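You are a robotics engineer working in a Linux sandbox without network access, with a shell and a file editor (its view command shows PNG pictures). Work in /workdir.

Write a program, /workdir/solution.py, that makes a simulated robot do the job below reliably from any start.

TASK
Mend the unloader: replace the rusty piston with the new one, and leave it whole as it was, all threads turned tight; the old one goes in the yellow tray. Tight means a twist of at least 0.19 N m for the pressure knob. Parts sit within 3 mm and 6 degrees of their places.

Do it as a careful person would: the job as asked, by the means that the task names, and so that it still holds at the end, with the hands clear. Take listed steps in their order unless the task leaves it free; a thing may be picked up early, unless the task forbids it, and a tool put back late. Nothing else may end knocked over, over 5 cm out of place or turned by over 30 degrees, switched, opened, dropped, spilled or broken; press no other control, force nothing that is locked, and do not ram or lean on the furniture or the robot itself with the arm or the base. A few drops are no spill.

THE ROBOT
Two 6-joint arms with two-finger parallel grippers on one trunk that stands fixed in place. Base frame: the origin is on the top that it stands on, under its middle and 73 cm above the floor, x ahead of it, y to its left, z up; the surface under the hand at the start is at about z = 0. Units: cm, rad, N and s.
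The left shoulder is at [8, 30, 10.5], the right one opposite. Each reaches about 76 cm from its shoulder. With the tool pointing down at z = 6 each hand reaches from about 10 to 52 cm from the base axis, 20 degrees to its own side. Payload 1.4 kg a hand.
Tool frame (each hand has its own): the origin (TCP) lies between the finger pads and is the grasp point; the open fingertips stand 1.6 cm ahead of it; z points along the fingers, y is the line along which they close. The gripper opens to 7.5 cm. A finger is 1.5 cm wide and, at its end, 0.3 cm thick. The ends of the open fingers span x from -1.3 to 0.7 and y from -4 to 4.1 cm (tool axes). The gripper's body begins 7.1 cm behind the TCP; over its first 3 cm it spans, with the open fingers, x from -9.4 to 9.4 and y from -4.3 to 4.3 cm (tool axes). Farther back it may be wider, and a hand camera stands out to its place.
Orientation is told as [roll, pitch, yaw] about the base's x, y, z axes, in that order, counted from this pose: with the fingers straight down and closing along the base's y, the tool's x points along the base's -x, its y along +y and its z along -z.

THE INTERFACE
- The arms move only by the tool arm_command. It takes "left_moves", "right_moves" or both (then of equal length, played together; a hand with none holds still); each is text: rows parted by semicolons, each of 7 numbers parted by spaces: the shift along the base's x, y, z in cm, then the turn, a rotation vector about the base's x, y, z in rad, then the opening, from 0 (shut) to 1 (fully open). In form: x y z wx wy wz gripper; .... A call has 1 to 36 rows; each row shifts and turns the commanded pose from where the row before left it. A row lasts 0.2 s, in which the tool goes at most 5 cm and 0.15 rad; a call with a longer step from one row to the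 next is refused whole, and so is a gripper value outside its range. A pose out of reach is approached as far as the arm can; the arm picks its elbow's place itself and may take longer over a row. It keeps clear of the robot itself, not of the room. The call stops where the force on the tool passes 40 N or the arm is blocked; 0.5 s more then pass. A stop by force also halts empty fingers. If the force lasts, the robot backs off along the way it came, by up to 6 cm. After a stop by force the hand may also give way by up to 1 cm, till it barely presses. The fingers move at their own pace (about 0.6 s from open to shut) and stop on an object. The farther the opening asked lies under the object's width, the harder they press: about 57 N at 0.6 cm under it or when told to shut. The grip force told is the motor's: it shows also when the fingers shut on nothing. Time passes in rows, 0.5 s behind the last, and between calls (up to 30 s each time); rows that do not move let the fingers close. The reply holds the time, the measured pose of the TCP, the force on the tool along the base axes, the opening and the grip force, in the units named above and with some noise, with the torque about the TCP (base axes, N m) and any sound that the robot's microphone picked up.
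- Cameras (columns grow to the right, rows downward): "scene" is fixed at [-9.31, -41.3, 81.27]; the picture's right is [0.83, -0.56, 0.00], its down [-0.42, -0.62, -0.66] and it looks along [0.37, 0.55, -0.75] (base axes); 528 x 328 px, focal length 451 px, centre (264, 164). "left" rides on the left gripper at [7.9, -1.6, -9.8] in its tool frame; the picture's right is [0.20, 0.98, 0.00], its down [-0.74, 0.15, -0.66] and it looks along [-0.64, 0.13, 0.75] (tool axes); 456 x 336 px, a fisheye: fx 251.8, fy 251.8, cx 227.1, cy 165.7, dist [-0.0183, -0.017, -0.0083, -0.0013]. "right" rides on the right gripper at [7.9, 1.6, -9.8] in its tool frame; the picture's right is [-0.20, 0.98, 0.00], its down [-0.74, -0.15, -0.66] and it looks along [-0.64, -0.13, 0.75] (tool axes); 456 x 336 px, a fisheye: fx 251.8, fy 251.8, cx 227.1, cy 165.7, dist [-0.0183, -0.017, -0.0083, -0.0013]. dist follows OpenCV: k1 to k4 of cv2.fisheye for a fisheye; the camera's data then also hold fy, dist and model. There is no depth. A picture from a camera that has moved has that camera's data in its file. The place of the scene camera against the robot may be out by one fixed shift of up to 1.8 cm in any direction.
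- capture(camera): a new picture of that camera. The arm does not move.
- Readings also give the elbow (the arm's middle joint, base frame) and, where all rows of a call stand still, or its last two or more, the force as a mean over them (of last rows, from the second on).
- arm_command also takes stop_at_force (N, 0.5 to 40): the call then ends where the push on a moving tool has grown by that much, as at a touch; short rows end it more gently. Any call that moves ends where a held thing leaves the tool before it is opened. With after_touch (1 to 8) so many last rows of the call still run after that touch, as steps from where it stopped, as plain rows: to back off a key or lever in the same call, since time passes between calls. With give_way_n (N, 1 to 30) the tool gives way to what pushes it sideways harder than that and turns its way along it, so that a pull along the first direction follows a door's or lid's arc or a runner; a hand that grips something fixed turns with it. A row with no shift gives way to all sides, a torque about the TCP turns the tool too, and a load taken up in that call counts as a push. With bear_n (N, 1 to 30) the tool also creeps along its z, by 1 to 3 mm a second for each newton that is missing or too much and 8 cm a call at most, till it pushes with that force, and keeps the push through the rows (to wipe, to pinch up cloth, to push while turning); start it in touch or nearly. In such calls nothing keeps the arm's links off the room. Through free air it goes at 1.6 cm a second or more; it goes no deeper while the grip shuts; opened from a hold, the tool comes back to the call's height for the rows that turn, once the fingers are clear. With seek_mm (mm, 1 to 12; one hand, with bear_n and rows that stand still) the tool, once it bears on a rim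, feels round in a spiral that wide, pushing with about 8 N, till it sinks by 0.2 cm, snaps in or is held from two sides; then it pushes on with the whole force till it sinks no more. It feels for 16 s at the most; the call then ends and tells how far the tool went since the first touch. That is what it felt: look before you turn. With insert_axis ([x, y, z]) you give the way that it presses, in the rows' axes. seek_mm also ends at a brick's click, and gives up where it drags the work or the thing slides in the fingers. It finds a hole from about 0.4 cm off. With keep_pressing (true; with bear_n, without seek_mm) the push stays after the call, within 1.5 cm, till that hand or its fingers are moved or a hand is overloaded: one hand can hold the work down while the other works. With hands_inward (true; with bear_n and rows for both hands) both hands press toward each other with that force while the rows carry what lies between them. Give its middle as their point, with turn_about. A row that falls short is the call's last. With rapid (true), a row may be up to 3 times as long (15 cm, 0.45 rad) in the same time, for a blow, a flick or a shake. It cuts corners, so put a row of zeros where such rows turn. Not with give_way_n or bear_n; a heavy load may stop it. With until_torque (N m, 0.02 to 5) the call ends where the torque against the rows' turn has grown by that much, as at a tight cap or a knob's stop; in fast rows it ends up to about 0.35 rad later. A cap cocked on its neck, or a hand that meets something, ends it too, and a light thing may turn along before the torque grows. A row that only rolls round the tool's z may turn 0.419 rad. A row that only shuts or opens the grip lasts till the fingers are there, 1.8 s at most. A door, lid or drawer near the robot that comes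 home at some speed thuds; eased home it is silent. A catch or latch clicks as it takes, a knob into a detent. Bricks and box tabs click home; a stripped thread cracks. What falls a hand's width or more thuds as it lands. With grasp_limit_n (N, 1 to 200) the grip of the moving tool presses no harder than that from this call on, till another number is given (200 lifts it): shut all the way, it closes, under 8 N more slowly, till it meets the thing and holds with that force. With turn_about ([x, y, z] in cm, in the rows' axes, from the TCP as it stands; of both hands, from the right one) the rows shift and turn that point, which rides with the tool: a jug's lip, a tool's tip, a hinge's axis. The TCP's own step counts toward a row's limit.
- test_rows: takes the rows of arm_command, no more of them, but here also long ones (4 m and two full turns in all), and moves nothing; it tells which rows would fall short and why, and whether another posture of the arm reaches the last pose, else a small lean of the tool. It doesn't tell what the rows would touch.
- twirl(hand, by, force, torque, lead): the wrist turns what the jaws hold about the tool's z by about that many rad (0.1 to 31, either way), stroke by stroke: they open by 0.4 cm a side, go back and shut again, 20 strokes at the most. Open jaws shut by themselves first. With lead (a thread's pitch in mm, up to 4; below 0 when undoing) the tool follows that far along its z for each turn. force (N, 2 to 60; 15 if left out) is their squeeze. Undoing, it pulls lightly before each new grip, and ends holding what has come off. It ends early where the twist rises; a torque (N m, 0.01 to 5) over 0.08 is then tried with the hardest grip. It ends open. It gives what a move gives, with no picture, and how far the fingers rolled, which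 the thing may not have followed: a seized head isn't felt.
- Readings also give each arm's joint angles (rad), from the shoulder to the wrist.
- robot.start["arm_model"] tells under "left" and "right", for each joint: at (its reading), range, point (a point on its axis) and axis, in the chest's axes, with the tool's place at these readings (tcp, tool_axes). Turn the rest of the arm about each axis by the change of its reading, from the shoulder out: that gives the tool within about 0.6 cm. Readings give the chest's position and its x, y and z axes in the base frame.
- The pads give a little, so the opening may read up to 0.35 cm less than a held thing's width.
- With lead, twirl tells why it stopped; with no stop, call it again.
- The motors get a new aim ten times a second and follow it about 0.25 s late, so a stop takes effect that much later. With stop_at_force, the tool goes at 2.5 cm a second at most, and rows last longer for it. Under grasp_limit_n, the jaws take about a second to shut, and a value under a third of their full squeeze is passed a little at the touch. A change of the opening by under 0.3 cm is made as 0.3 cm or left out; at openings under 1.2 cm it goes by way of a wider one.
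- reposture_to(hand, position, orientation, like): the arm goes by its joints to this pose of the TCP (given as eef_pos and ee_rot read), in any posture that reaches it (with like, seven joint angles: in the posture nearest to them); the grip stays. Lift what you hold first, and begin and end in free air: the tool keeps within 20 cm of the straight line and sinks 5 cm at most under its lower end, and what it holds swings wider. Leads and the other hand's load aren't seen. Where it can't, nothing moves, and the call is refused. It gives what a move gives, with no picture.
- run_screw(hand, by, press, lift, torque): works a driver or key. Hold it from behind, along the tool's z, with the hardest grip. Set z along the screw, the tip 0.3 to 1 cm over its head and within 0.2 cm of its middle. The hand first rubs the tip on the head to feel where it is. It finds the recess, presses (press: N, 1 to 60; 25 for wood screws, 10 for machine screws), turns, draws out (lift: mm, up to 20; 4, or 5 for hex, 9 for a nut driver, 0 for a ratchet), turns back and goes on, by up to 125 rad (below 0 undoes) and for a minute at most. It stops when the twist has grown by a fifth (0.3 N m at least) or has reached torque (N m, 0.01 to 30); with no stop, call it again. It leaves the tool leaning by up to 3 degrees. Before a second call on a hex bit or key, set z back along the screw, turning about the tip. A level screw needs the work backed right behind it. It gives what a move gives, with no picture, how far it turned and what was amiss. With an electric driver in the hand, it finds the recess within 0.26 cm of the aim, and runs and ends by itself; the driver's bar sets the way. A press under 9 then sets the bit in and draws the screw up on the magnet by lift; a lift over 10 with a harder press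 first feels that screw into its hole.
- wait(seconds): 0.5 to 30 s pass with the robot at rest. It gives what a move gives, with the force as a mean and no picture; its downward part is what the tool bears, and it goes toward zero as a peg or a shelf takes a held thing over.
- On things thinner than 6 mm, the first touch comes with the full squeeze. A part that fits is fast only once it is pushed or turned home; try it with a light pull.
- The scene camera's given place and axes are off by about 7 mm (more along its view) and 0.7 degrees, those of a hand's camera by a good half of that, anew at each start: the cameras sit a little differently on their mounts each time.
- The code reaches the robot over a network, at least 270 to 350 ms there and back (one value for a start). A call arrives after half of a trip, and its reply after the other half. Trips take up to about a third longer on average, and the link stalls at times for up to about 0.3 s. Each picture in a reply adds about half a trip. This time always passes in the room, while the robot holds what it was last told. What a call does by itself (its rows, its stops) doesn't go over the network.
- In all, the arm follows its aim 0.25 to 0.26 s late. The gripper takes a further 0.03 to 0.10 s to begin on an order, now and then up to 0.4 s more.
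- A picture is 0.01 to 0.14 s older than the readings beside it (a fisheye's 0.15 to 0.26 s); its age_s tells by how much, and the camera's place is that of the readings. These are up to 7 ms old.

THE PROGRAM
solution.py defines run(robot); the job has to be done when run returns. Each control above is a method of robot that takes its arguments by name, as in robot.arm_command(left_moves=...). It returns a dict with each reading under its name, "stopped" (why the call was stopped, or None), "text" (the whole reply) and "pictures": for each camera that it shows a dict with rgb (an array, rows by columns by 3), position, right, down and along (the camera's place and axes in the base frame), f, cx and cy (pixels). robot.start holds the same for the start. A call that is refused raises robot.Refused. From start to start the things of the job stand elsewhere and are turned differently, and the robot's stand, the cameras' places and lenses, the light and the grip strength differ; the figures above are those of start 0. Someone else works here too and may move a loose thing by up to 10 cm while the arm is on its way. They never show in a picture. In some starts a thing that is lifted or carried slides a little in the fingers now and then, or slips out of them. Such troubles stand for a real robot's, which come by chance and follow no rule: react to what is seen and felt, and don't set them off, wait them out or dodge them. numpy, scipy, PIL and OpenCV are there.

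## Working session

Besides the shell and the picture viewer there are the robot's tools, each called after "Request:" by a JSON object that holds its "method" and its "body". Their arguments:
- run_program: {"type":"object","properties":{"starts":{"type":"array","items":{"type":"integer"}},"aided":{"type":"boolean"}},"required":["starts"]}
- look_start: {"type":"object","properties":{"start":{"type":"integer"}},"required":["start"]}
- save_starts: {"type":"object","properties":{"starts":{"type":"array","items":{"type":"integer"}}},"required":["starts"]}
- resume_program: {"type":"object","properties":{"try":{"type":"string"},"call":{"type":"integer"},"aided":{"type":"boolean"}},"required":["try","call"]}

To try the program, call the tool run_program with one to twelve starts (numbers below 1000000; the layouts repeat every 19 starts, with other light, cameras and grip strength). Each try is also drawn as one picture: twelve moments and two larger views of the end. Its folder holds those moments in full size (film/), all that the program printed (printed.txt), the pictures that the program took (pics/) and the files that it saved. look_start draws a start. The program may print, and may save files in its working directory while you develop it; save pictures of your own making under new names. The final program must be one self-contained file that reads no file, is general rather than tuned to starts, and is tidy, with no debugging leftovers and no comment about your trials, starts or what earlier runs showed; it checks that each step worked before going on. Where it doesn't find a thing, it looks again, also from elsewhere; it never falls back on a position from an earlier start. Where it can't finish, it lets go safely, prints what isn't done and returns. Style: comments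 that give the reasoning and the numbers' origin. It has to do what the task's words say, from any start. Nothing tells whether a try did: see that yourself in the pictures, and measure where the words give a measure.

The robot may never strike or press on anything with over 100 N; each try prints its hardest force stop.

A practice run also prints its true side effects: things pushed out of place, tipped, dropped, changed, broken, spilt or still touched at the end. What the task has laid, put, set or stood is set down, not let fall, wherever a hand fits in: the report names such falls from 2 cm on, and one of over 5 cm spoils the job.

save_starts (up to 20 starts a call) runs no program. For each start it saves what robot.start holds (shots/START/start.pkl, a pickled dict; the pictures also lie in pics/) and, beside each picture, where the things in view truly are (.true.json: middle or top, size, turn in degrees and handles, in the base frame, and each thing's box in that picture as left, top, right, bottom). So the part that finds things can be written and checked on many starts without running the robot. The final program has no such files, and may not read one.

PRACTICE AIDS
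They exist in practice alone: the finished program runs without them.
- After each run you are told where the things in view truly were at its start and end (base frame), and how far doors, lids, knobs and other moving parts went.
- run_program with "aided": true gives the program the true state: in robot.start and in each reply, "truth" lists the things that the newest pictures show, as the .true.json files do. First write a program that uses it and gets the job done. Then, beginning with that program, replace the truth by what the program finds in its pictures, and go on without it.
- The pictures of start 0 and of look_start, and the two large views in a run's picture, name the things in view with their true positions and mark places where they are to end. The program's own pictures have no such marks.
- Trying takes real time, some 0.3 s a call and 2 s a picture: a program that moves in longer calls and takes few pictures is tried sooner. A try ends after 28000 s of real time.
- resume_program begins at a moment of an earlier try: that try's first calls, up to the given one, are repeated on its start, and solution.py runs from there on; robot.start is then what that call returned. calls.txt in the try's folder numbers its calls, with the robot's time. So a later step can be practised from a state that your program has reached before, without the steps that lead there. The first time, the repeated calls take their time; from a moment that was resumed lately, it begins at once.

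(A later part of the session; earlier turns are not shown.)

```bash
cd /workdir && cat src/50_bench.py src/55_plan.py
```

```text
# ---------------------------------------------------------------------------- the bench

LEAFLET_SLOPE = 0.42  # how far its face leans back for each cm of height, at the least
OWN_HALF_WIDTH = 25.0  # the tape lines lie so far from the valve; beyond them is other work
NEIGHBOUR_HEIGHT, NEIGHBOUR_LEAFLETS = 7.5, 18.0  # its tallest thing; its leaflets' x from the valve
TRUNK = Solid(((6.0, 0.0, 10.0), (3.5, 10.0, 90.0)), np.zeros(3), UP)
ARM_FEET = [Solid(((4.0, 0.0, 12.0),), foot, UP) for foot in grid([6.0], [30.0, -30.0])]
ARM_PLATE_HALF = (3.7, 10.2)

PLAIN = 1.45  # so many times a part's least contrast is more than anything else on the bench has
IN_VALVE = 0.4  # the contrast from which a part counts as seen in the valve

Tray = namedtuple("Tray", "centre yaw")
Edge = namedtuple("Edge", "point normal")  # the leaflet's foot; the normal points into it


def box_distance(points, centre, yaw, half, top):
    local = (points - at(centre, 0.0)) @ turn(yaw * UP)
    out = np.concatenate([abs(local[..., :2]) - half, local[..., 2:] - top], -1)
    return length(np.maximum(out, 0)) + np.minimum(out.max(-1), 0)


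class Bench:
    """What stands on the bench, as far as it has been seen."""

    def __init__(self, valve, parts):
        self.valve, self.parts, self.tray = valve, parts, None
        # Until it is seen, the leaflet counts as standing as near as leaves room to work.
        self.leaflet = Edge(valve.foot + 7.0 * X, X)

    def solids(self, without=None):
        return self.valve.solids() + [part.solid for part in self.parts
                                      if part.solid is not None and part is not without]

    def room(self, places):
        """How far places lie inside this job's part of the bench."""
        level = places * [1, 1, 0]
        gaps = [box_distance(level, column.foot, 0.0, ARM_PLATE_HALF, 9.0) for column in ARM_FEET]
        return np.min(gaps + [(self.leaflet.point - places) @ self.leaflet.normal, places[..., 0] - 2.0,
                              OWN_HALF_WIDTH + 2.0 - abs(places[..., 1] - self.valve.foot[1]),
                              TRUNK.distance(level + 5 * UP)], 0)

    def to_tray(self, points):
        """How far points lie outside the tray's outline, as seen from above (below 0: inside)."""
        if self.tray is None:
            return np.full(points.shape[:-1], np.inf)
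        return box_distance(points, *self.tray, TRAY_HALF, 100.0)

    def to_tray_wall(self, points):
        """The wall slopes in by about 0.6 cm."""
        return np.maximum(abs(self.to_tray(points) + 0.3) - 0.3, points[..., 2] - TRAY_RIM)

    def to_plate(self, points):
        return box_distance(points, self.valve.foot, self.valve.yaw, PLATE_HALF, 1.0)

    def floor(self, places):
        """The points on which things stand at these places."""
        level = places * [1, 1, 0]
        return level + np.where(self.to_tray(level) < 0, TRAY_FLOOR, 0.0)[..., None] * UP

    def clearance(self, points, without=None):
        """The least distance from the points to anything but the bench top."""
        inside = OWN_HALF_WIDTH + 1.0 - abs(points[:, 1] - self.valve.foot[1])
        leaflet = LEAFLET_SLOPE * points[:, 2] + np.where(
            inside > 0, (self.leaflet.point - points) @ self.leaflet.normal,
            self.valve.foot[0] + NEIGHBOUR_LEAFLETS - points[:, 0])
        neighbours = np.maximum(inside, points[:, 2] - NEIGHBOUR_HEIGHT)
        gaps = [solid.distance(points) for solid in self.solids(without) + [TRUNK, *ARM_FEET]]
        return np.min(gaps + [0.9 * leaflet, neighbours, self.to_tray_wall(points), self.to_plate(points)])

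    def places(self, step):
        """A grid over this job's part of the bench."""
        places = self.valve.foot + grid(span(36.0, step), span(OWN_HALF_WIDTH, step))
        return places[self.room(places) > 0]

    def colour(self, view):
        """Scale the view's layers to the bench top, where enough of it shows."""
        places = self.places(1.5)
        places = places[(self.to_tray(places) > 1) & (self.to_plate(places) > 1)]
        balance(view, places[view.sees(places, self.solids())])
        return view


def balance(view, places):
    if len(places) > 20:
        columns, rows = view.project(places).astype(int).T
        view.set_colours(np.median(view.rgb[rows, columns], 0))


def find_leaflet(views, bench):
    """The straight line beyond the valve where grey bench turns into white paper, or None."""
    best, best_score = None, 12.0
    for yaw in span(0.24, 0.03):
        normal = heading(yaw)
        feet = bench.valve.foot + np.arange(5.0, 28.0, 0.2)[:, None] * X
        points = feet[:, None] + span(15.0, 1.0)[:, None] * np.cross(UP, normal)
        scores = np.zeros(len(feet))
        for view in views:
            before, beyond = (view.value(BRIGHT, points + gap * normal) for gap in (-0.6, 0.5))
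            paper = (before < 1.35) & (view.value(YELLOW, points + 0.5 * normal) < 0.45 * beyond)
            scores += (np.clip((beyond - before) / 0.4, -1, 1) * paper * view.sees(points)).sum(1)
        if scores.max() > best_score:
            best, best_score = Edge(feet[np.argmax(scores)], normal), scores.max()
    return best


def find_tray(views, bench):
    """The rectangle of the tray's size that covers the most yellow and the least bare bench."""
    step = 0.4
    xs, ys = np.arange(0.0, 60.0, step), bench.valve.foot[1] + span(OWN_HALF_WIDTH + 6, step)
    # At half its height the tray's near and far side overhang its outline alike.
    points = grid(xs, ys, [TRAY_RIM / 2]).reshape(len(xs), len(ys), 3)
    votes = np.zeros(points.shape[:2])
    for view in views:
        bright, yellowness, redness = (view.value(layer, points) for layer in (BRIGHT, YELLOW, RED))
        yellow = (yellowness > 0.55 * bright) & (bright > 0.4) & (view.value(GREEN, points) > 0)
        bare = (abs(yellowness) + abs(redness) < 0.2) & (abs(bright - 1) < 0.35)
        votes += (1.0 * yellow - bare) * view.sees(points, bench.solids()) * (bench.room(points) > -3)
    votes = np.clip(votes, -1, 1).astype(np.float32)
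    # The tape lines and the valve's brass cannot fill a third of the rectangle.
    best, best_score = None, 0.35
    window = grid(span(9.2, step), span(9.2, step))
    for yaw in np.arange(0, np.pi, 0.07):
        shape = box_distance(window, np.zeros(3), yaw, np.add(TRAY_HALF, 0.3), 1.0) < 0
        shape = shape.reshape(round(np.sqrt(len(window))), -1) / shape.sum()
        scores = cv2.filter2D(votes, -1, shape, borderType=cv2.BORDER_CONSTANT)
        if scores.max() > best_score:
            best, best_score = Tray(at(points.reshape(-1, 3)[np.argmax(scores)], 0.0), yaw), scores.max()
    if best is not None and bench.tray is not None:
        # Where only a part of it shows, the known place is the better one as long as it fits.
        if votes[box_distance(points, *bench.tray, np.add(TRAY_HALF, 0.3), 9.0) < 0].mean() > best_score - 0.05:
            return bench.tray
    return best


def free_pixels(view, bench, part, solids):
    """A mask of the pixels that show neither the hand nor another known thing."""
    columns, rows = (np.arange(1.0, size, 3.0) for size in view.size)
    places, over = (view.on_level(grid(columns, rows)[:, :2], z) for z in (0.0, TRAY_RIM))
    free = (view.sees(places, bench.solids(without=part) + [TRUNK, *ARM_FEET, *solids], margin=0.4)
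            & (bench.room(places) > 0.4) & (bench.to_plate(places) > 0.4))
    tray_floor = np.maximum(bench.to_tray(places), bench.to_tray(over)) < -1.0
    free, tray_floor = (cv2.resize(np.float32(mask.reshape(len(columns), -1).T), tuple(view.size),
                                   interpolation=cv2.INTER_NEAREST) for mask in (free, tray_floor))
    if part.layer == STEEL:  # any edge counts for steel, so those of the tray's rim, tape and brass must go
        yellow = np.uint8(view.layers[YELLOW] > 0.4 * view.layers[BRIGHT] + 0.1)
        free *= 1 - cv2.dilate(cv2.erode(yellow, np.ones((2, 2))), np.ones((7, 7))) * (1 - tray_floor)
    return free


def colours_agree(view, part, solid):
    """Whether a match has the part's tint, and a red disc at its near end just if the part has one there."""
    inside = (solid.skin() + solid.middle) / 2
    tint = np.median(view.value(BLUE, inside) / (view.value(BRIGHT, inside) + 0.02))
    if abs(np.clip(tint, -0.7, 0.7) - part.tint) > 0.35:
        return False
    side = np.sign((view.eye - solid.middle) @ solid.axis)
    end = solid.middle + side * part.height / 2 * solid.axis
    shows = side * unit(view.eye - end) @ solid.axis > 0.25 and view.sees(end[None])[0]
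    if not shows or RED not in [layer for _, _, layer in part.marks]:
        return True
    return is_red(*(view.value(layer, end) for layer in (RED, GREEN, BRIGHT))) == (side > 0)


def resting(part, tilt, yaw, place):
    """The part as it stands or lies on a point, with its middle over it."""
    solid = part.about(place, np.cos(tilt) * UP + np.sin(tilt) * heading(yaw))
    return part.placed(solid.foot + solid.extent(-UP) * UP, solid.axis)


def matches(view, part, bench, near, radius, attitudes, free):
    """The part's best contrast and Solid for each attitude and each tile of the bench round a place."""
    tiles = near + grid(*[3.0 * span(np.ceil(radius / 3.0 - 0.5), 1.0)] * 2)
    for tile in bench.floor(tiles[(apart(tiles, near) < radius + 1.0) & (bench.room(tiles) > -1.0)]):
        pixel = length(tile - view.eye) / view.focal[0]  # its width in cm there
        if pixel > 0.14 or not view.sees(tile + grid([-1, 1], [-1, 1], [0.0, part.height])).any():
            continue
        shifts = grid(*[span(1.5, 1.8 * pixel)] * 2)
        for tilt, yaw in attitudes:
            solid = resting(part, tilt, yaw, tile)
            outline = part_outline(part, solid, view.eye, step=0.3)
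            pixels, normals = view.edges(outline)
            # Within a tile each point moves in the picture along a nearly straight line.
            slopes = np.array([view.project(outline.points + way / 2) - view.project(outline.points - way / 2)
                               for way in (X, Y)])
            scores = contrast(view, outline, pixels + np.tensordot(shifts[:, :2], slopes, 1), normals, 1.3, free)
            if scores.max() > 0.6 * part.sure:
                yield scores.max(), part.placed(solid.foot + shifts[np.argmax(scores)], solid.axis)


def find_part(view, part, bench, near, radius, fallen=True, likely=UP, solids=()):
    """The part on the bench within a radius of a place: its contrast and its Solid (or None).

    With fallen it may also lie or stand on its head; any but the likely axis has to fit better.
    """
    free = free_pixels(view, bench, part, solids)
    best = part.sure, None
    for tilt in (0.0, *part.tilts)[:None if fallen else 1]:
        yaws = np.arange(28) * np.pi / 14 if tilt % np.pi else [0.0]
        found = sorted(matches(view, part, bench, near, radius, [(tilt, yaw) for yaw in yaws], free),
                       key=lambda match: -match[0])
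        for solid in islice((solid for _, solid in found if colours_agree(view, part, solid)), 5):
            yaw_doubt = 0.15 if tilt % np.pi else 1e-3
            solid = fit_part(view, part, solid, [0.3, 0.3, 0.15, 1e-3, 1e-3, yaw_doubt], reaches=(3, 2, 2))
            if part.reversible and solid.axis @ likely < -0.5:
                solid = part.about(solid.middle, -solid.axis)
            outline = part_outline(part, solid, view.eye)
            score = contrast_in_place(view, outline, free)
            if part.band and tilt:
                # Shadows have edges too, but no green ring. The ring looks alike from both ends,
                # so the steel has to tell where the stem lies.
                ring, steel = (contrast_in_place(view, kept(outline, outline.layers == layer), free)
                               for layer in (GREEN, STEEL))
                score = (score + steel) / 2 * min(2 * ring, 1.0)
            score *= 1.0 if solid.axis @ likely > 0.95 else 0.9 if tilt < np.pi else 0.8
            if score > best[0]:
                best = score, solid
    return best


def find_in_valve(view, part, bench, solids=()):
    """The part where it sits in the valve, or on top of what is in there: its contrast and Solid."""
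    solids, foot = bench.solids(without=part) + list(solids), bench.valve.foot
    best = 0.0, None
    for z in np.arange(part.seat - 0.8, part.clear + 0.3, 0.2):
        solid = part.placed(at(foot, z))
        outline = part_outline(part, solid, view.eye)
        outline = kept(outline, view.sees(outline.points, solids, margin=-0.1))
        if len(outline.points) < 15:
            continue
        play = np.clip(0.3 * (z - part.seat), 0.08, 0.6)  # the higher it is, the less it is guided
        outline, shift = shifted_onto_edges(view, outline, grid(*[span(play, 0.08)] * 2), 1.3)
        score = contrast_in_place(view, outline) * (1 - 0.3 * length(shift))
        if score > best[0]:
            best = score, part.placed(solid.foot + shift)
    return best


def find_load(view, part, solid, tool_axes):
    """A held part as the picture shows it. It stays square to the pads, but may have slid down."""
    def fitted(start, doubt):
        fit = fit_part(view, part, start, [0.2, 0.03, doubt, 0.003, 0.01, 0.003], tool_axes, reaches=(5, 3, 2, 1.5))
        return sharpness(view, visible(view, part_outline(part, fit, view.eye), ())), fit

    # Along the sight line a shift hardly shows, so the search runs along the way down only.
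    outline = visible(view, part_outline(part, solid, view.eye), ())
    if len(outline.points) < 10:
        return solid
    _, shift = shifted_onto_edges(view, outline, np.arange(-0.6 * part.height, 1.2, 0.08)[:, None] * UP, 1.3)
    firm, slid = fitted(solid, 0.1), fitted(part.placed(solid.foot + shift, solid.axis), 0.2)
    return slid[1] if slid[0] > 1.1 * firm[0] else firm[1]


def sharpness(view, outline):
    """How strong the edges are that lie right on an outline."""
    pixels, normals = view.edges(outline)
    offsets, strength = strongest_edges(view, outline.layers, pixels, normals, 2)
    return np.mean(np.tanh(np.maximum(strength, 0) / 0.1) / (1 + (offsets / 0.7) ** 2))


# ----------------------------------------------------------------------------- planning

SPINS = span(1.8, 0.15)  # the wrist rolls 2.06 either way
LEANS = (0.3, 0.5, 0.7, -0.3, -0.45, -0.57)  # beyond these the camera or the heels are lower than the fingertips
SKEWS = (0.4, -0.4, 0.8, -0.8, np.pi / 2)  # the shutting fingers turn a part square, or take it by its ends

# The way that the hand points, its pitch, and how far it is open before it shuts.
Grasp = namedtuple("Grasp", "arm yaw pitch opening")


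def raised(arm, pose, height):
    """The pose moved up or down till the lowest point of hand and load is at a height."""
    return lifted(pose, height - arm.skin(pose)[:, 2].min())


def route(bench, arm, goal):
    """Up, across and down to the goal, as low as is clear of everything; or None."""
    here, opening = arm.pose(), max(arm.opening, arm.grip)
    lowest = max(raised(arm, pose, TRANSIT).point[2] for pose in (here, goal))
    for margin, slide in ((1.2, arm.slide), (0.3, arm.slide), (0.3, 0.0)):
        for height in np.arange(max(lowest, min(here.point[2], goal.point[2])), 24.0, 1.0):
            up, over = (lifted(pose, max(height - pose.point[2], 0.0)) for pose in (here, goal))
            probes = arm.path(up, over, step=1.0)
            if probes is None:
                break
            if all(arm.skin(pose, opening)[:, 2].min() > TRANSIT - 0.5
                   and bench.clearance(arm.skin(pose, opening, slide)) > margin for pose in probes[1:] or probes):
                legs = [arm.path(here, up, step=1.5), arm.path(up, over), arm.path(over, goal, step=1.5)]
                # A row of standstill at each corner keeps the lagging arm from cutting it.
                return None if None in legs else [pose for leg in legs for pose in leg + leg[-1:]]
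    return None


def merit(bench, arm, pose, part, opening, rise=1.0):
    """How good a pose is for taking or leaving a part; None if the hand does not reach it,
    does not fit there or cannot rise from it."""
    above = arm.leaned(lifted(pose, rise), 0.25) if arm.slack(pose) > 0.03 else None
    if above is None:
        return None
    position, axes = arm.tool_at(pose)
    # The camera's line of sight to the fingers must be free as well.
    sight = np.linspace(0.45, 1.0, 8)[:, None] * arm.mount[0]
    in_valve = apart(pose.point, bench.valve.foot) < 1.0
    points = [hand_points(opening), sight] + ([] if in_valve or arm.load is None else [arm.load.skin()])
    gap = bench.clearance(position + np.vstack(points) @ axes.T, without=part)
    if in_valve:
        gap = min(gap, 0.2)  # the fingertips come that near its neck at any spin
    elif gap < 0.4:
        return None
    return (min(gap, 2.0) - 12 * length(above.tilt - pose.tilt) - length(pose.tilt)
            - 0.15 * abs(pose.spin - arm.pose().spin) - 0.1 * abs(pose.spin))


def ranked(bench, arm, poses, part, openings, rise=1.0):
    """The numbers of the poses that have a merit, the best first. One opening may stand for all."""
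    merits = {n: merit(bench, arm, pose, part, opening, rise)
              for n, (pose, opening) in enumerate(zip(poses, np.broadcast_to(openings, len(poses)))) if pose}
    return sorted((n for n in merits if merits[n] is not None), key=lambda n: -merits[n])


def best_pose(bench, arm, poses, part, openings, rise=1.0):
    """The number of the best pose that will do and that the robot permits, or None."""
    return next((n for n in ranked(bench, arm, poses, part, openings, rise) if arm.permits(poses[n])), None)


def grasp_pose(grasp, part, solid):
    """The empty hand's pose round a part on the bench; None if the fingers cannot get low enough."""
    closing = heading(grasp.yaw + np.pi / 2)
    point, tilt = solid.foot + part.hold * UP, -grasp.pitch * closing
    if solid.tilt > 0.1 or grasp.pitch:
        pinch, floor = solid.foot + part.pinch * solid.axis, solid.middle[2] - solid.extent(-UP)
        point = pinch - (pinch - solid.middle) @ closing * closing + 0.6 * turn(tilt) @ UP
        point[2] = max(point[2], floor + least_height(grasp.pitch))
        if point[2] - finger_depth(grasp.pitch) > pinch[2] - 0.35:
            return None
    return Pose(point, wrapped(grasp.yaw - grasp.arm.bearing(point)), tilt)


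def best_grasp(bench, arm, part, solid, pitches, skews, most_tilt):
    """An arm's best grasp at one of the pitches, or None.

    The fingers close across a lying part, or askew to that. The hand must be able to
    set the part down again with less than the most tilt.
    """
    bare = copy(arm)
    bare.empty()
    yaws = arm.bearing(solid.middle) + SPINS
    if abs(solid.axis[2]) < 0.99:
        yaws = direction(solid.axis) + np.r_[skews, np.add(skews, np.pi)]
    for spare in (SPARE, SPARE / 2, SPARE / 4):
        grasps, poses = [], []
        for yaw, pitch in product(yaws, pitches):
            half_width = max(solid.extent(heading(yaw + side)) for side in (np.pi / 2, -np.pi / 2))
            grasp = Grasp(arm, yaw, pitch, 2 * (half_width + spare))
            pose = grasp_pose(grasp, part, solid)
            if (pose is not None and grasp.opening < FULL_OPENING
                    and landing(part, solid.in_axes(*bare.tool_at(pose)))[1] < most_tilt):
                grasps.append(grasp)
                poses.append(pose)
        if (n := best_pose(bench, bare, poses, part, [grasp.opening for grasp in grasps])) is not None:
            return grasps[n]
    return None


def plan_grasp(bench, arms, part, solid, direct=False):
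    """The grasp that best helps to get a part upright into the first of the arms, or None.

    A standing part is taken from above: by that arm, or by the other to pass it on; beyond
    their reach, with a lean. A fallen one is taken with a lean towards its top, so that the
    opposite lean stands it up; failing that in any way, to lay it down at a better spot.
    With direct, only the first of these ways counts.
    """
    level = [0.0]
    if solid.tilt < 0.1:
        ways, arms = [(level, level, 0.1), (LEANS, level, 0.1)], arms[:1] if direct else arms
    else:
        ways = [(LEANS, level, solid.tilt - 0.3), *product((level, LEANS), (level, SKEWS), [np.inf])]
        arms = sorted(arms, key=lambda arm: apart(arm.base, solid.middle))
    return next(filter(None, (best_grasp(bench, arm, part, solid, *way)
                              for way in ways[:1 if direct else None] for arm in arms)), None)


def landed(arm, part, pose):
    """The Solid that the load will be when it has been let go at a pose."""
    return resting(part, landing(part, arm.load)[1], direction(arm.tool_at(pose)[1] @ arm.load.axis), pose.point)


def parking_pose(bench, arm, part, arms):
    """Where to set the load down: clear of all else, near the valve, and fit for the next grasp."""
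    lies = landing(part, arm.load)[1] % np.pi > 0
    spots = bench.places(3.0 if lies else 1.5)
    gaps = [bench.room(spots) - 4.5, bench.to_tray(spots) - 3.0, bench.to_plate(spots) - 3.5,
            apart(spots, bench.valve.foot) - 8.0]
    # Over a fallen part a hand will have to lean, which takes up some 12 cm.
    gap = np.min(gaps + [apart(spots, other.solid.middle) - (5.0 if other.solid.tilt < 0.1 else 12.0)
                         for other in bench.parts if other.solid], 0)
    # An arm works best from 20 to 38 cm from its foot.
    strain = sum(np.maximum(abs(apart(spots, user.base) - 29.0) - 9.0, 0) for user in {arm, arms[0]})
    order = np.argsort(0.2 * apart(spots, bench.valve.foot) + 0.25 * strain - np.minimum(gap, 6.0 if lies else 2.5))
    # It may come to rest a cm off and, if it lies, a little askew; at best the next grasp allows for that.
    misses = [(0 * X, 0.0), (X, 0.2), (-X, -0.2), (Y, -0.2), (-Y, 0.2)]
    for allowed, spot in product((misses, misses[:1]), spots[order[gap[order] > 0]][:60]):
        poses = [Pose(spot, spin) for spin in SPINS]
        for n in ranked(bench, arm, poses, part, part.opening):
            solids = (landed(arm, part, Pose(spot + shift, SPINS[n] + skew)) for shift, skew in allowed)
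            if all(plan_grasp(bench, arms, part, solid, direct=True) for solid in solids):
                if arm.permits(poses[n]):
                    return poses[n]
            elif not lies:  # another spin would leave it just the same
                break
    return None


def tray_pose(bench, arm, part):
    """Where to set the load down in the tray, as near its middle as the arm reaches; or None."""
    offsets = grid(span(2.0, 1.0), span(3.5, 1.75), [TRAY_FLOOR]) @ turn(bench.tray.yaw * UP).T
    for lean, offset in product((0.0, 0.3), offsets[np.argsort(length(offsets))]):
        poses = [arm.leaned(Pose(bench.tray.centre + offset, spin), lean) for spin in SPINS]
        if (n := best_pose(bench, arm, poses, part, part.opening)) is not None:
            return poses[n]
    return None


def viewpoints(bench, arms, places):
    """Poses from which a hand's camera looks over the bench: arm, pose and which places show well."""
    for arm, place, spin in product(arms, bench.places(6.0), (0.0, 1.3, -1.3)):
        pose = arm.leaned(Pose(at(place, 12.0), spin), 0.6) if NEAR_FOOT < apart(place, arm.base) < 50 else None
        if pose is not None and bench.clearance(arm.skin(pose, FULL_OPENING)) > 1.5:
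            view = arm.view_from(pose)
            # At 28 cm a pixel is 1.1 mm, a tenth of the piston's stem.
            yield arm, pose, view.sees(places + UP, bench.solids(), 1.0) & (length(places - view.eye) < 28)
```

```bash
cd /workdir && sed -n 1,320p src/60_job.py
```

```text
# ------------------------------------------------------------------------------ the job

TIGHT = 0.5  # N m read at the wrist: the 0.19 asked for, plus the joint's friction, plus margin


class Job:
    def __init__(self, robot):
        self.robot = robot
        left, right = self.arms = Arm(robot, "left"), Arm(robot, "right")
        left.other, right.other = right, left
        self.knob, self.spring, self.guide, self.old, self.new = self.parts = make_parts()
        self.bench = self.main = None
        self.beneath = {self.guide: self.new, self.spring: self.guide, self.knob: self.spring}
        self.steps = ([(part, "bench") for part in (self.knob, self.spring, self.guide)] + [(self.old, "tray")]
                      + [(part, "valve") for part in (self.new, self.guide, self.spring, self.knob)])

    @property
    def out(self):
        return next((arm for arm in self.arms if arm.out), None)

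    def mend(self):
        self.survey()
        while self.steps:
            self.bring(*self.steps[0])
            self.steps.pop(0)

    def bring(self, part, goal):
        """Get a part to the bench, the tray or the valve, or just to the side. What is held
        awkwardly, or by the wrong hand, is set down on the way and taken anew."""
        beneath = self.beneath.get(part) if goal == "valve" else None
        for _ in range(20):
            if goal == "bench" == part.place:
                return
            target = self.bench.tray.centre if goal == "tray" else self.bench.valve.foot
            arms = sorted(self.arms, key=lambda arm: apart(arm.base, target))
            if goal == "tray" and self.in_tray(part) and not plan_grasp(self.bench, arms, part, part.solid, True):
                return  # it has fallen in by itself, where the fingers hardly fit
            try:
                if part.place == "valve":
                    self.take_from_valve(part)
                elif part.place == "bench":
                    grasp = plan_grasp(self.bench, arms, part, part.solid)
                    if grasp is None and goal != "side":
                        self.make_room(part)
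                    if grasp is None or not self.take_from_bench(grasp, part):
                        continue
                if goal == "tray" and self.scrap(self.out, part):
                    return
                if goal == "valve" and self.insert(self.out, part, beneath):
                    return
                if part.place == "hand":
                    self.park(self.out, part, arms)
                if goal == "side":
                    return
                if beneath and beneath.solid is None and not self.restore(beneath):
                    beneath = None  # it is there, and only does not show from over the valve
            except Blocked as trouble:
                print(f"Planning anew: {trouble}.")
            except Lost as loss:
                self.recover(part, at(loss.args[0], 0.0))
        raise Failed(f"the {part.name} does not get to the {goal}")

    def restore(self, part):
        """Seek a part that no longer shows in the valve, and fit it again. True if it had come out."""
        self.recover(part, self.bench.valve.foot)
        gone = part.place == "bench"
        self.bring(part, "valve")
        return gone

    def withdraw(self):
        """Set down whatever a hand still holds, and get the hands clear."""
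        arm, troubles = self.out, (Failed, Lost, self.robot.Refused)
        if arm is None:
            return
        if arm.load is not None:
            part = next(part for part in self.parts if part.place == "hand")
            with suppress(*troubles):
                if apart(arm.pose().point, self.bench.valve.foot) > 1.0:
                    self.park(arm, part, [arm])
            with suppress(*troubles):
                if arm.load is not None:
                    self.press_down(arm, arm.pose(), -0.8)
                    self.let_go(arm, part, "bench")
        with suppress(*troubles):
            self.rest(arm)

    # --- getting about

    def rest(self, arm):
        """Fold an arm up in front of its own shoulder, out of the other one's way."""
        pose = Pose(at(arm.base + [15.0, 3.0 * np.sign(arm.base[1]), 0.0], 16.0), 0.0)
        if arm.out:
            self.travel(arm, pose)
            arm.out = False
        else:
            self.straight(arm, pose, 3.5)

    def travel(self, arm, goal):
        if arm.other.out:
            self.rest(arm.other)
        arm.out = True
        arm.trim *= 0.5  # most of it was friction, which the next move changes
        poses = route(self.bench, arm, goal)
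        if poses is None or not arm.follow(poses):
            arm.barred.append(goal)
            raise Blocked(f"the {arm.side} hand has no clear way to {np.round(goal.point, 1)}")

    def gets_to(self, arm, goal):
        """Travel to a pose that the job can do without. True if the hand is there."""
        with suppress(Blocked):
            if route(self.bench, arm, goal) is not None and arm.permits(goal):
                self.travel(arm, goal)
                return True
        return False

    def straight(self, arm, goal, step=1.0):
        """A slow move along a line that the caller knows to be free."""
        poses = arm.path(arm.pose(), goal, step)
        if poses is None:
            raise Blocked(f"the {arm.side} hand cannot reach {np.round(goal.point, 1)}")
        arm.follow(poses)

    def rise(self, arm, height):
        """Straight up, till the lowest point of hand and load is at a height."""
        goal = raised(arm, arm.pose(), height)
        if goal.point[2] > arm.pose().point[2]:
            self.straight(arm, goal)

    def valve_spin(self, arm, part, point):
        """The best spin for lifting a part out of the valve or lowering it in."""
        poses = [Pose(point, spin) for spin in SPINS]
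        if (n := best_pose(self.bench, arm, poses, part, part.opening, part.clear - part.seat + 0.6)) is None:
            raise Failed("the valve is out of reach")
        return poses[n].spin

    # --- looking

    def coloured(self, view):
        if self.bench is not None:
            return self.bench.colour(view)
        places = grid(np.arange(10.0, 36.0), span(20.0, 1.0))
        balance(view, places[view.sees(places)])
        return view

    def look(self, arm):
        return self.coloured(arm.look())

    def scene(self):
        return self.coloured(View(self.robot.capture(camera="scene")["pictures"]["scene"]))

    def survey(self):
        """Find the valve, calibrate both arms on it, and find the leaflet, the tray and the new piston."""
        scenes = [self.scene()]
        for arm in self.arms:
            arm.grip = FULL_OPENING
            self.rest(arm)
        scenes.insert(0, self.scene())
        for valve in filter(None, (find_valve(view, self.knob) for view in chain(scenes, self.glances()))):
            self.start_from(valve)
            self.main, helper = sorted(self.arms, key=lambda arm: apart(arm.base, valve.foot))
            looks = self.calibrate(self.main)
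            if len(self.main.sightings) >= 3:
                break
            self.rest(self.main)
            self.main.uncalibrate()
            self.bench = None
        else:
            raise Failed("the valve is nowhere to be seen")
        valve = self.main.rebase(valve)
        self.start_from(valve)
        views = [arm.placed(view, arm.tool(read)) for arm, view, read in looks + self.calibrate(helper)]
        scenes = [view for view in scenes if anchor_on_knob(view, valve)]
        self.bench.leaflet = find_leaflet(views + scenes, self.bench) or self.bench.leaflet
        self.locate_tray(views + scenes, valve.foot)
        sightings = [find_part(view, self.new, self.bench, at(view.eye, 0.0), 35.0, fallen=False) for view in views]
        if not self.locate(self.new, valve.foot, max(sightings, key=lambda sighting: sighting[0])):
            raise Failed("the new piston is nowhere to be seen")

    def start_from(self, valve):
        """Take a valve, with its parts in it and its knob on, as the middle of the bench."""
        self.bench = Bench(valve, self.parts)
        for part in (self.spring, self.guide, self.old):
            part.solid = part.placed(at(valve.foot, part.seat))
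        self.knob.solid = self.knob.placed(at(valve.foot, KNOB_SEAT))

    def glances(self):
        """Pictures of the bench's middle from each hand, taken high over all that stands there."""
        for (x, y, spin), arm in product(((18.0, 14.0, 0.0), (20.0, 8.0, 0.8), (22.0, 12.0, -0.6)), self.arms):
            side = np.sign(arm.base[1])
            self.straight(arm, Pose(np.array([x, side * y, 16.0]), side * spin), 3.5)
            view = self.look(arm)
            self.rest(arm)
            yield view

    def calibrate(self, arm):
        """Look at the valve from all round and fit the arm's model to what it shows.

        Gives the looks: the arm, each picture, and the tool's pose as it was read.
        """
        valve, solids, looks = self.bench.valve, self.bench.solids(), []
        # The first look is from well clear, as the valve's place may be 3 cm off until then.
        for swing, back, height in ((0.0, 9.0, 16.0), (0.8, 7.0, 13.8), (1.6, 2.5, 13.8), (0.0, 1.0, 13.8),
                                    (-1.6, 2.5, 13.8), (-0.8, 7.0, 13.8)):
            yaw = arm.bearing(valve.foot) + swing
            point = at(valve.foot - back * heading(yaw), height)
            pose = arm.leaned(Pose(point, yaw - arm.bearing(point)), 0.5 if looks else 0.8)
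            if pose is None or self.bench.clearance(arm.skin(pose)) < 1.2 or not self.gets_to(arm, pose):
                continue
            view = self.look(arm)
            looks.append((arm, view, arm.read))
            # In the mean of the pictures the fingers stay sharp and all else blurs.
            mean = copy(view)
            mean.rgb = np.mean([view.rgb for _, view, _ in looks], 0)
            arm.mount = measure_mount(self.coloured(mean), arm.told_mount) or arm.mount
            if anchor_on_knob(arm.placed(view, arm.tool()), valve) and swing_onto_plate(view, valve, solids):
                information = sight_valve(view, valve, solids, (1.0, 0.1), with_disc=True)
                if information is not None:
                    arm.note_sighting(view, information)
                    arm.calibrate(valve)
            if arm is self.main and not arm.sightings:
                break  # it is not there, so the closer looks would be blind moves
        return looks

    def look_at_valve(self, arm):
        """Look, and take the arm's last bit of error here out by the valve's plate."""
        view = self.look(arm)
        solids = self.bench.solids() + ([] if arm.load is None else [arm.held()])
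        eye, axes = view.eye, view.axes
        if sight_valve(view, self.bench.valve, solids, (0.2, 0.003)) is not None:
            top = at(self.bench.valve.foot, 7.0)
            arm.shift = arm.shift + top - (eye + axes @ view.axes.T @ (top - view.eye))
        return arm.placed(view, arm.tool())

    def measure_load(self, arm, part, view):
        if part is not self.old:  # nothing has to fit with that one, and its rust blurs its edges
            arm.hold(part, find_load(view, part, arm.held(), arm.tool()[1]).in_axes(*arm.tool()))

    def sweep(self, near):
        """Pictures of the bench, first round a place; in the end each spot has been seen from two sides."""
        places = self.bench.places(2.0)
        worth = np.exp(-apart(places, near) / 10.0)
        options = list(viewpoints(self.bench, [arm for arm in self.arms if arm.load] or self.arms, places))
        for _ in range(min(len(options), 20)):
            gains = [worth @ shown * (1.0 if arm.out else 0.5) for arm, _, shown in options]
            arm, pose, shown = options.pop(np.argmax(gains))
            if arm.load is None:
                arm.grip = FULL_OPENING
            if self.gets_to(arm, pose):
                worth[shown] *= 0.1
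                yield self.look(arm)

    def locate_tray(self, views, near):
        more = self.sweep(near)
        while (tray := find_tray(views, self.bench)) is None:
            views = views + [next(more, None)]
            if views[-1] is None:
                raise Failed("the yellow tray is nowhere to be seen")
        self.bench.tray = tray

    def locate(self, part, near, best=(0.0, None)):
        """Sweep the bench till a part shows plainly; else its best likeness has to do. False if there is none."""
        views = self.sweep(near)
        while best[0] < PLAIN * part.sure and (view := next(views, None)):
            best = max(best, find_part(view, part, self.bench, at(view.eye, 0.0), 28.0), key=lambda found: found[0])
        part.solid = best[1]
        return part.solid is not None

    def recover(self, part, near):
        """Find a part that has slipped out of the fingers or is not where it was."""
        arm, foot = self.out, self.bench.valve.foot
        part.place, part.solid = "bench", None
        arm.set_grip(max(part.opening, arm.opening))
        self.rise(arm, TRANSIT)
        over_valve = arm is self.main and apart(near, foot) < 3.0
        seated = part.placed(at(foot, part.seat))
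        if over_valve:
            self.travel(arm, Pose(at(foot, part.clear + part.height + FINGERTIP + 0.5), arm.pose().spin))
            score, solid = find_in_valve(self.look_at_valve(arm), part, self.bench)
            if score > IN_VALVE:
                part.place = "valve"
                part.solid = solid if solid.foot[2] > part.seat + 0.3 and part is not self.old else seated
                return
        if not self.locate(part, near):
            if not over_valve:
                raise Failed(f"the {part.name} is lost")
            part.place, part.solid = "valve", seated  # the fingers will tell

    def notice_changes(self, view, arm, part, place):
        """Someone may have moved the tray or another part to where the hand is about to go down."""
        self.bench.tray = find_tray([view], self.bench) or self.bench.tray
        for other in self.parts:
            if other.place == "bench" and other is not part and apart(other.solid.middle, place) < 17.0:
                score, solid = find_part(view, other, self.bench, at(place, 0.0), 6.0, fallen=False,
                                         solids=[arm.held()] if arm.load else [])
                if score > PLAIN * other.sure and apart(solid.middle, other.solid.middle) > 2.0:
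                    other.solid = solid

    def resight(self, view, part, radius):
        """Note where a part on the bench is now. True if that is about where it was thought to be."""
        known = part.solid
        doubt = 2.0 if known.tilt < 0.1 else 3.5  # a lying piston may have been taken head for tail
        score, solid = find_part(view, part, self.bench, at(known.middle, 0.0), doubt, likely=known.axis)
        if score < PLAIN * part.sure and radius > doubt:
            score, farther = find_part(view, part, self.bench, at(known.middle, 0.0), radius, likely=known.axis)
            solid = farther if score > PLAIN * part.sure else solid
            if solid is None:
                raise Lost(known.middle)
        part.solid = solid or known
        return apart(part.solid.middle, known.middle) < 1.2 and part.solid.axis @ known.axis > 0.95

    # --- taking

    def grasp(self, arm, part):
        """Shut the fingers on a part. The grip has to read its width; on a fallen part, any width."""
        opening = arm.grip
        if not arm.set_grip(0.0, part.width) and (part.solid.tilt < 0.1 or arm.opening < 0.8):
            arm.set_grip(opening)
            raise Lost(part.solid.middle)
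```

```bash
cd /workdir && sed -n 320,600p src/60_job.py; cat build.py
```

```text
            raise Lost(part.solid.middle)
        load = part.solid.in_axes(*arm.tool())
        # The fingers centre the part between them and square its side or its ends to their pads.
        axis = load.axis * ([1, 0, 1] if abs(load.axis[1]) < 0.75 else Y)
        arm.hold(part, part.about(load.middle * [1, 0, 1], unit(axis)))
        part.place, part.solid = "hand", None

    def take_from_valve(self, part):
        """Lift a part till it hangs free over the valve."""
        arm, point = self.main, part.solid.foot + part.hold * UP
        pose = Pose(point, -1.7 if part is self.knob else self.valve_spin(arm, part, point))
        arm.grip = part.opening
        self.travel(arm, raised(arm, pose, part.solid.foot[2] + part.height + 1.0))
        self.look_at_valve(arm)
        if part is self.knob:
            self.unscrew(arm)
        else:
            self.straight(arm, pose)
            arm.settle(pose, 0.1)
            self.look_at_valve(arm)
            arm.settle(pose, 0.1)
            self.grasp(arm, part)
        self.straight(arm, Pose(at(self.bench.valve.foot, part.clear + 0.8), arm.pose().spin), 0.5)
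        self.measure_load(arm, part, self.look_at_valve(arm))

    def aim(self, grasp, part):
        """Look, and give the grasp's pose as it then is; None if it has to be planned anew."""
        view = self.look(grasp.arm)
        if not self.resight(view, part, 12.0):
            return None
        self.notice_changes(view, grasp.arm, part, part.solid.middle)
        pose = grasp_pose(grasp, part, part.solid)
        return pose if pose and merit(self.bench, grasp.arm, pose, part, grasp.opening) is not None else None

    def take_from_bench(self, grasp, part):
        """Lift a part, with a look at each stage of the way down. False if the grasp has to be planned anew."""
        arm, pose = grasp.arm, grasp_pose(grasp, part, part.solid)
        # With its camera's side low the hand looks along the bench, which tells no distances.
        sighted = grasp.pitch <= 0
        arm.grip = grasp.opening
        self.travel(arm, raised(arm, pose if sighted else Pose(pose.point, pose.spin), TRANSIT + 0.5))
        if not (pose := self.aim(grasp, part)):
            return False
        self.travel(arm, raised(arm, pose, part.solid.middle[2] + part.solid.extent(UP) + 1.0))
        if sighted and not (pose := self.aim(grasp, part)):
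            return False
        # Round a fallen part the fingertips come close to the bench, so the last bit goes by touch.
        short = 0.6 if part.solid.tilt > 0.1 or grasp.pitch else 0.0
        self.straight(arm, lifted(pose, short))
        arm.settle(lifted(pose, short), 0.15)
        if sighted and not self.resight(self.look(arm), part, 2.0):
            return False
        pose = grasp_pose(grasp, part, part.solid) or pose
        arm.settle(lifted(pose, short), 0.12)
        if short:
            self.press_down(arm, lifted(pose, short), pose.point[2] + 0.1)
        self.grasp(arm, part)
        self.rise(arm, 2.5)
        self.measure_load(arm, part, self.look(arm))
        return True

    def make_room(self, part):
        """Move the nearest other part away from one that no hand can get at."""
        others = [other for other in self.parts if other.place == "bench" and other is not part
                  and apart(other.solid.middle, part.solid.middle) < 7.0 and not self.in_tray(other)]
        if not others:
            raise Failed(f"no hand can get at the {part.name}")
        self.bring(min(others, key=lambda other: apart(other.solid.middle, part.solid.middle)), "side")

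    # --- setting down

    def press_down(self, arm, pose, lowest, steer_above=-np.inf):
        """Go down from a pose in steps till something holds the tip up; gives the pose asked last.

        The arm is a spring of about 3.5 N a cm, so a step or two too many press with 2 N.
        """
        height = arm.pose().point[2]
        while height > lowest:
            pose = lifted(pose, -0.4)
            arm.follow([pose])
            height, before = arm.pose().point[2], height
            if before - height < 0.14 and height - pose.point[2] > 0.45:
                break
            if height > steer_above:
                arm.trim += 0.6 * arm.error(pose) * [1, 1, 0, 1, 1, 1]
        return pose

    def relax(self, arm):
        """Take the strain off the arm, so that it does not spring when the fingers open."""
        pose = arm.pose()
        arm.trim *= 0.5
        arm.follow([lifted(pose, -0.1)])

    def let_go(self, arm, part, place):
        self.relax(arm)
        part.place, part.solid = place, arm.held()
        arm.empty()
        arm.set_grip(np.clip(arm.opening + SPARE, part.opening, FULL_OPENING))

    def set_down(self, arm, part, choose_pose):
        """Carry the load to where a function says, and set it down if that place still is good
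        in a close picture. False if the function knows no place."""
        for _ in range(4):
            pose = choose_pose()
            if pose is None:
                break
            self.travel(arm, raised(arm, pose, TRANSIT))
            view, floor = self.look(arm), self.bench.floor(pose.point)[2]
            self.measure_load(arm, part, view)
            if floor > 0 and find_tray([view], self.bench) is None:
                self.locate_tray([view], pose.point)
                continue
            self.notice_changes(view, arm, part, pose.point)
            if self.bench.floor(pose.point)[2] != floor or merit(self.bench, arm, pose, part, part.opening) is None:
                continue
            # A leaning hand looks down along its load, so that a slide hardly shows.
            above = lifted(pose, 0.8 + abs(arm.pitch))
            self.straight(arm, above)
            self.press_down(arm, above, floor - 0.8)
            solid = landed(arm, part, pose._replace(point=at(arm.pose().point, floor)))
            self.let_go(arm, part, "bench")
            part.solid = solid
            self.rise(arm, TRANSIT + 0.5)
            self.resight(self.look(arm), part, 2.0)
            return True
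        return False

    def park(self, arm, part, arms):
        if not self.set_down(arm, part, lambda: parking_pose(self.bench, arm, part, arms)):
            raise Failed(f"there is no free spot for the {part.name}")

    def scrap(self, arm, part):
        """True if the part has been set down in the tray and is seen there."""
        return self.set_down(arm, part, lambda: tray_pose(self.bench, arm, part)) and self.in_tray(part)

    def in_tray(self, part):
        return part.place == "bench" and self.bench.to_tray(part.solid.middle) < -0.8

    # --- fitting

    def wiggle(self, arm, pose, radius):
        """Circle round a pose that presses lightly. True if the part sank."""
        height = arm.pose().point[2]
        ring = radius * heading(np.linspace(0, 2.25 * np.pi, 10))
        arm.follow([pose._replace(point=pose.point + offset) for offset in ring] + [pose])
        return arm.pose().point[2] < height - 0.2

    def lower_in(self, arm, part, pose):
        """Lower a part that hangs over the valve. True if it came down to its seat."""
        for _ in range(4):
            pose = self.press_down(arm, pose, part.seat - 0.8, steer_above=part.entry - 0.2)
            near_seat = arm.pose().point[2] < part.seat + 0.22
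            # Friction swallows some 1.5 mm of each circle.
            if not any(self.wiggle(arm, pose, radius) for radius in ((0.3,) if near_seat else (0.3, 0.45, 0.6))):
                break
        return abs(arm.pose().point[2] - part.seat) < 0.3

    def holds_squarely(self, arm, part):
        """In any other grasp the fingers would meet the valve before the part is seated."""
        return arm is self.main and -arm.load.axis[2] > np.cos(0.15) and arm.tip[2] > part.hold - 0.5

    def insert(self, arm, part, beneath):
        """Fit a part into the valve, over the one beneath. True if it sits, by touch and in the picture."""
        if not self.holds_squarely(arm, part):
            return False
        foot = self.bench.valve.foot
        spin = 1.7 if part is self.knob else self.valve_spin(arm, part, at(foot, part.seat))
        hover = Pose(at(foot, part.clear + 0.7), spin)
        # It comes in so high that it clears the valve even if it has slid on the way.
        self.travel(arm, lifted(hover, arm.slide))
        self.measure_load(arm, part, self.look_at_valve(arm))
        for _ in range(3):
            self.straight(arm, hover, 0.5)
            for _ in range(2):
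                view = self.look_at_valve(arm)
                self.measure_load(arm, part, view)
                if not self.holds_squarely(arm, part):
                    return False
                missing = beneath and find_in_valve(view, beneath, self.bench, [arm.held()])[0] < IN_VALVE
                arm.settle(arm.leaned(hover, 0.5), 0.08)
            if missing:
                beneath.solid = None
                return False
            pose = Pose(at(foot, part.entry + 0.7), spin)
            if part.clear > part.entry + 1.0:
                self.straight(arm, pose, 0.4)
            else:
                pose = hover
            if self.lower_in(arm, part, pose):
                break
        else:
            self.straight(arm, hover, 0.5)
            return False
        if part is self.knob:
            home = self.screw_on(arm)
        else:
            self.let_go(arm, part, "valve")
            home, part.solid = True, part.placed(at(foot, part.seat))
        self.rise(arm, part.solid.foot[2] + part.height + 1.0)
        score, solid = find_in_valve(self.look_at_valve(arm), part, self.bench)
        if score > IN_VALVE and solid.foot[2] > part.solid.foot[2] + 0.35:
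            home, part.solid = False, solid
        return home

    # --- the knob

    def stroke_range(self, arm):
        """The least and the most spin that the wrist allows round the knob."""
        point = at(self.bench.valve.foot, KNOB_SEAT + self.knob.hold + 1.0)
        spins = [spin for spin in span(2.2, 0.05) if arm.leaned(Pose(point, spin), 0.04) is not None]
        if not spins:
            raise Failed("the knob is out of reach")
        return spins[0] + 0.1, spins[-1] - 0.1

    def grip_knob(self, arm, spin):
        """Swing the open hand round the knob and take hold of it."""
        pose = Pose(self.knob.solid.foot + self.knob.hold * UP, spin)
        arm.follow(arm.path(arm.pose(), pose, step=1.0, angle=0.3), rapid=True)
        arm.settle(pose, 0.15, tries=2)
        self.grasp(arm, self.knob)

    def free_knob(self, arm, height):
        """Let go of the knob, whose foot now is at this height."""
        self.knob.place, self.knob.solid = "valve", self.knob.placed(at(self.bench.valve.foot, height))
        arm.empty()
        arm.set_grip(FULL_OPENING)

    def unscrew(self, arm):
        """Undo the knob stroke by stroke, till it comes up with the hand."""
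        low, high = self.stroke_range(arm)
        for _ in range(14):
            height = self.knob.solid.foot[2]
            self.grip_knob(arm, low)
            start = arm.pose()
            rise = np.clip(self.knob.seat - height, 0, (high - low) / (2 * np.pi) * THREAD_PITCH)
            end = Pose(start.point + rise * UP, high)
            arm.follow(arm.path(start, end, angle=0.25), rapid=True)
            before = arm.pose().point[2]
            # A pull of about 3 N lifts it once it has left the thread.
            arm.follow(arm.path(end, lifted(end, 0.9), step=0.45))
            if arm.pose().point[2] > before + 0.4:
                return
            self.free_knob(arm, height + rise)
        raise Failed("the knob does not come off")

    def screw_on(self, arm):
        """Turn the held knob till it is tight, and let go. True if that took the whole thread."""
        low, high = self.stroke_range(arm)
        turned = 0.0
        for stroke in range(12):
            if stroke:
                self.grip_knob(arm, high)
            start = arm.pose()
            # It is pressed down lightly, so that the thread takes.
            pose, firm = lifted(start, -0.5), 0
            while pose.spin > low and firm < 2:
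                # The wrist twists by 9 N m a rad, and the knob stiffens over its last 0.17 rad.
                # So near the thread's end the steps are shorter than that, and shorter still in it.
                free = THREAD_TURN - 1.0 - turned - (start.spin - pose.spin)
                step = 0.025 if arm.twist > 0.17 else max(free, 0.13)
                end = pose._replace(spin=max(pose.spin - step, low))
                arm.follow([pose] + arm.path(pose, end, angle=0.25), rapid=True)
                pose, firm = end, firm + 1 if arm.twist > TIGHT else 0
            turned += start.spin - arm.pose().spin
            if firm == 2:
                self.relax(arm)
            self.free_knob(arm, max(self.knob.seat - turned / (2 * np.pi) * THREAD_PITCH, KNOB_SEAT))
            if firm == 2:
                return turned > THREAD_TURN - np.pi
        return False


def run(robot):
    job = Job(robot)
    try:
        job.mend()
    except (Failed, robot.Refused) as trouble:
        left = ", ".join(f"{part.name} to the {goal}" for part, goal in job.steps)
        print(f"Stopped: {trouble}. Not done: {left}.")
    job.withdraw()
import glob,sys
src=''.join(open(f).read() for f in sorted(glob.glob('/workdir/src/*.py')))
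open('/workdir/sol.py','w').write(src)
if len(sys.argv)>1:
    if sys.argv[1]=='final': open('/workdir/solution.py','w').write(src)
    else: open('/workdir/solution.py','w').write(src+f'\nMODE={sys.argv[1:]!r}\n'+open('/workdir/harness.py').read())
```

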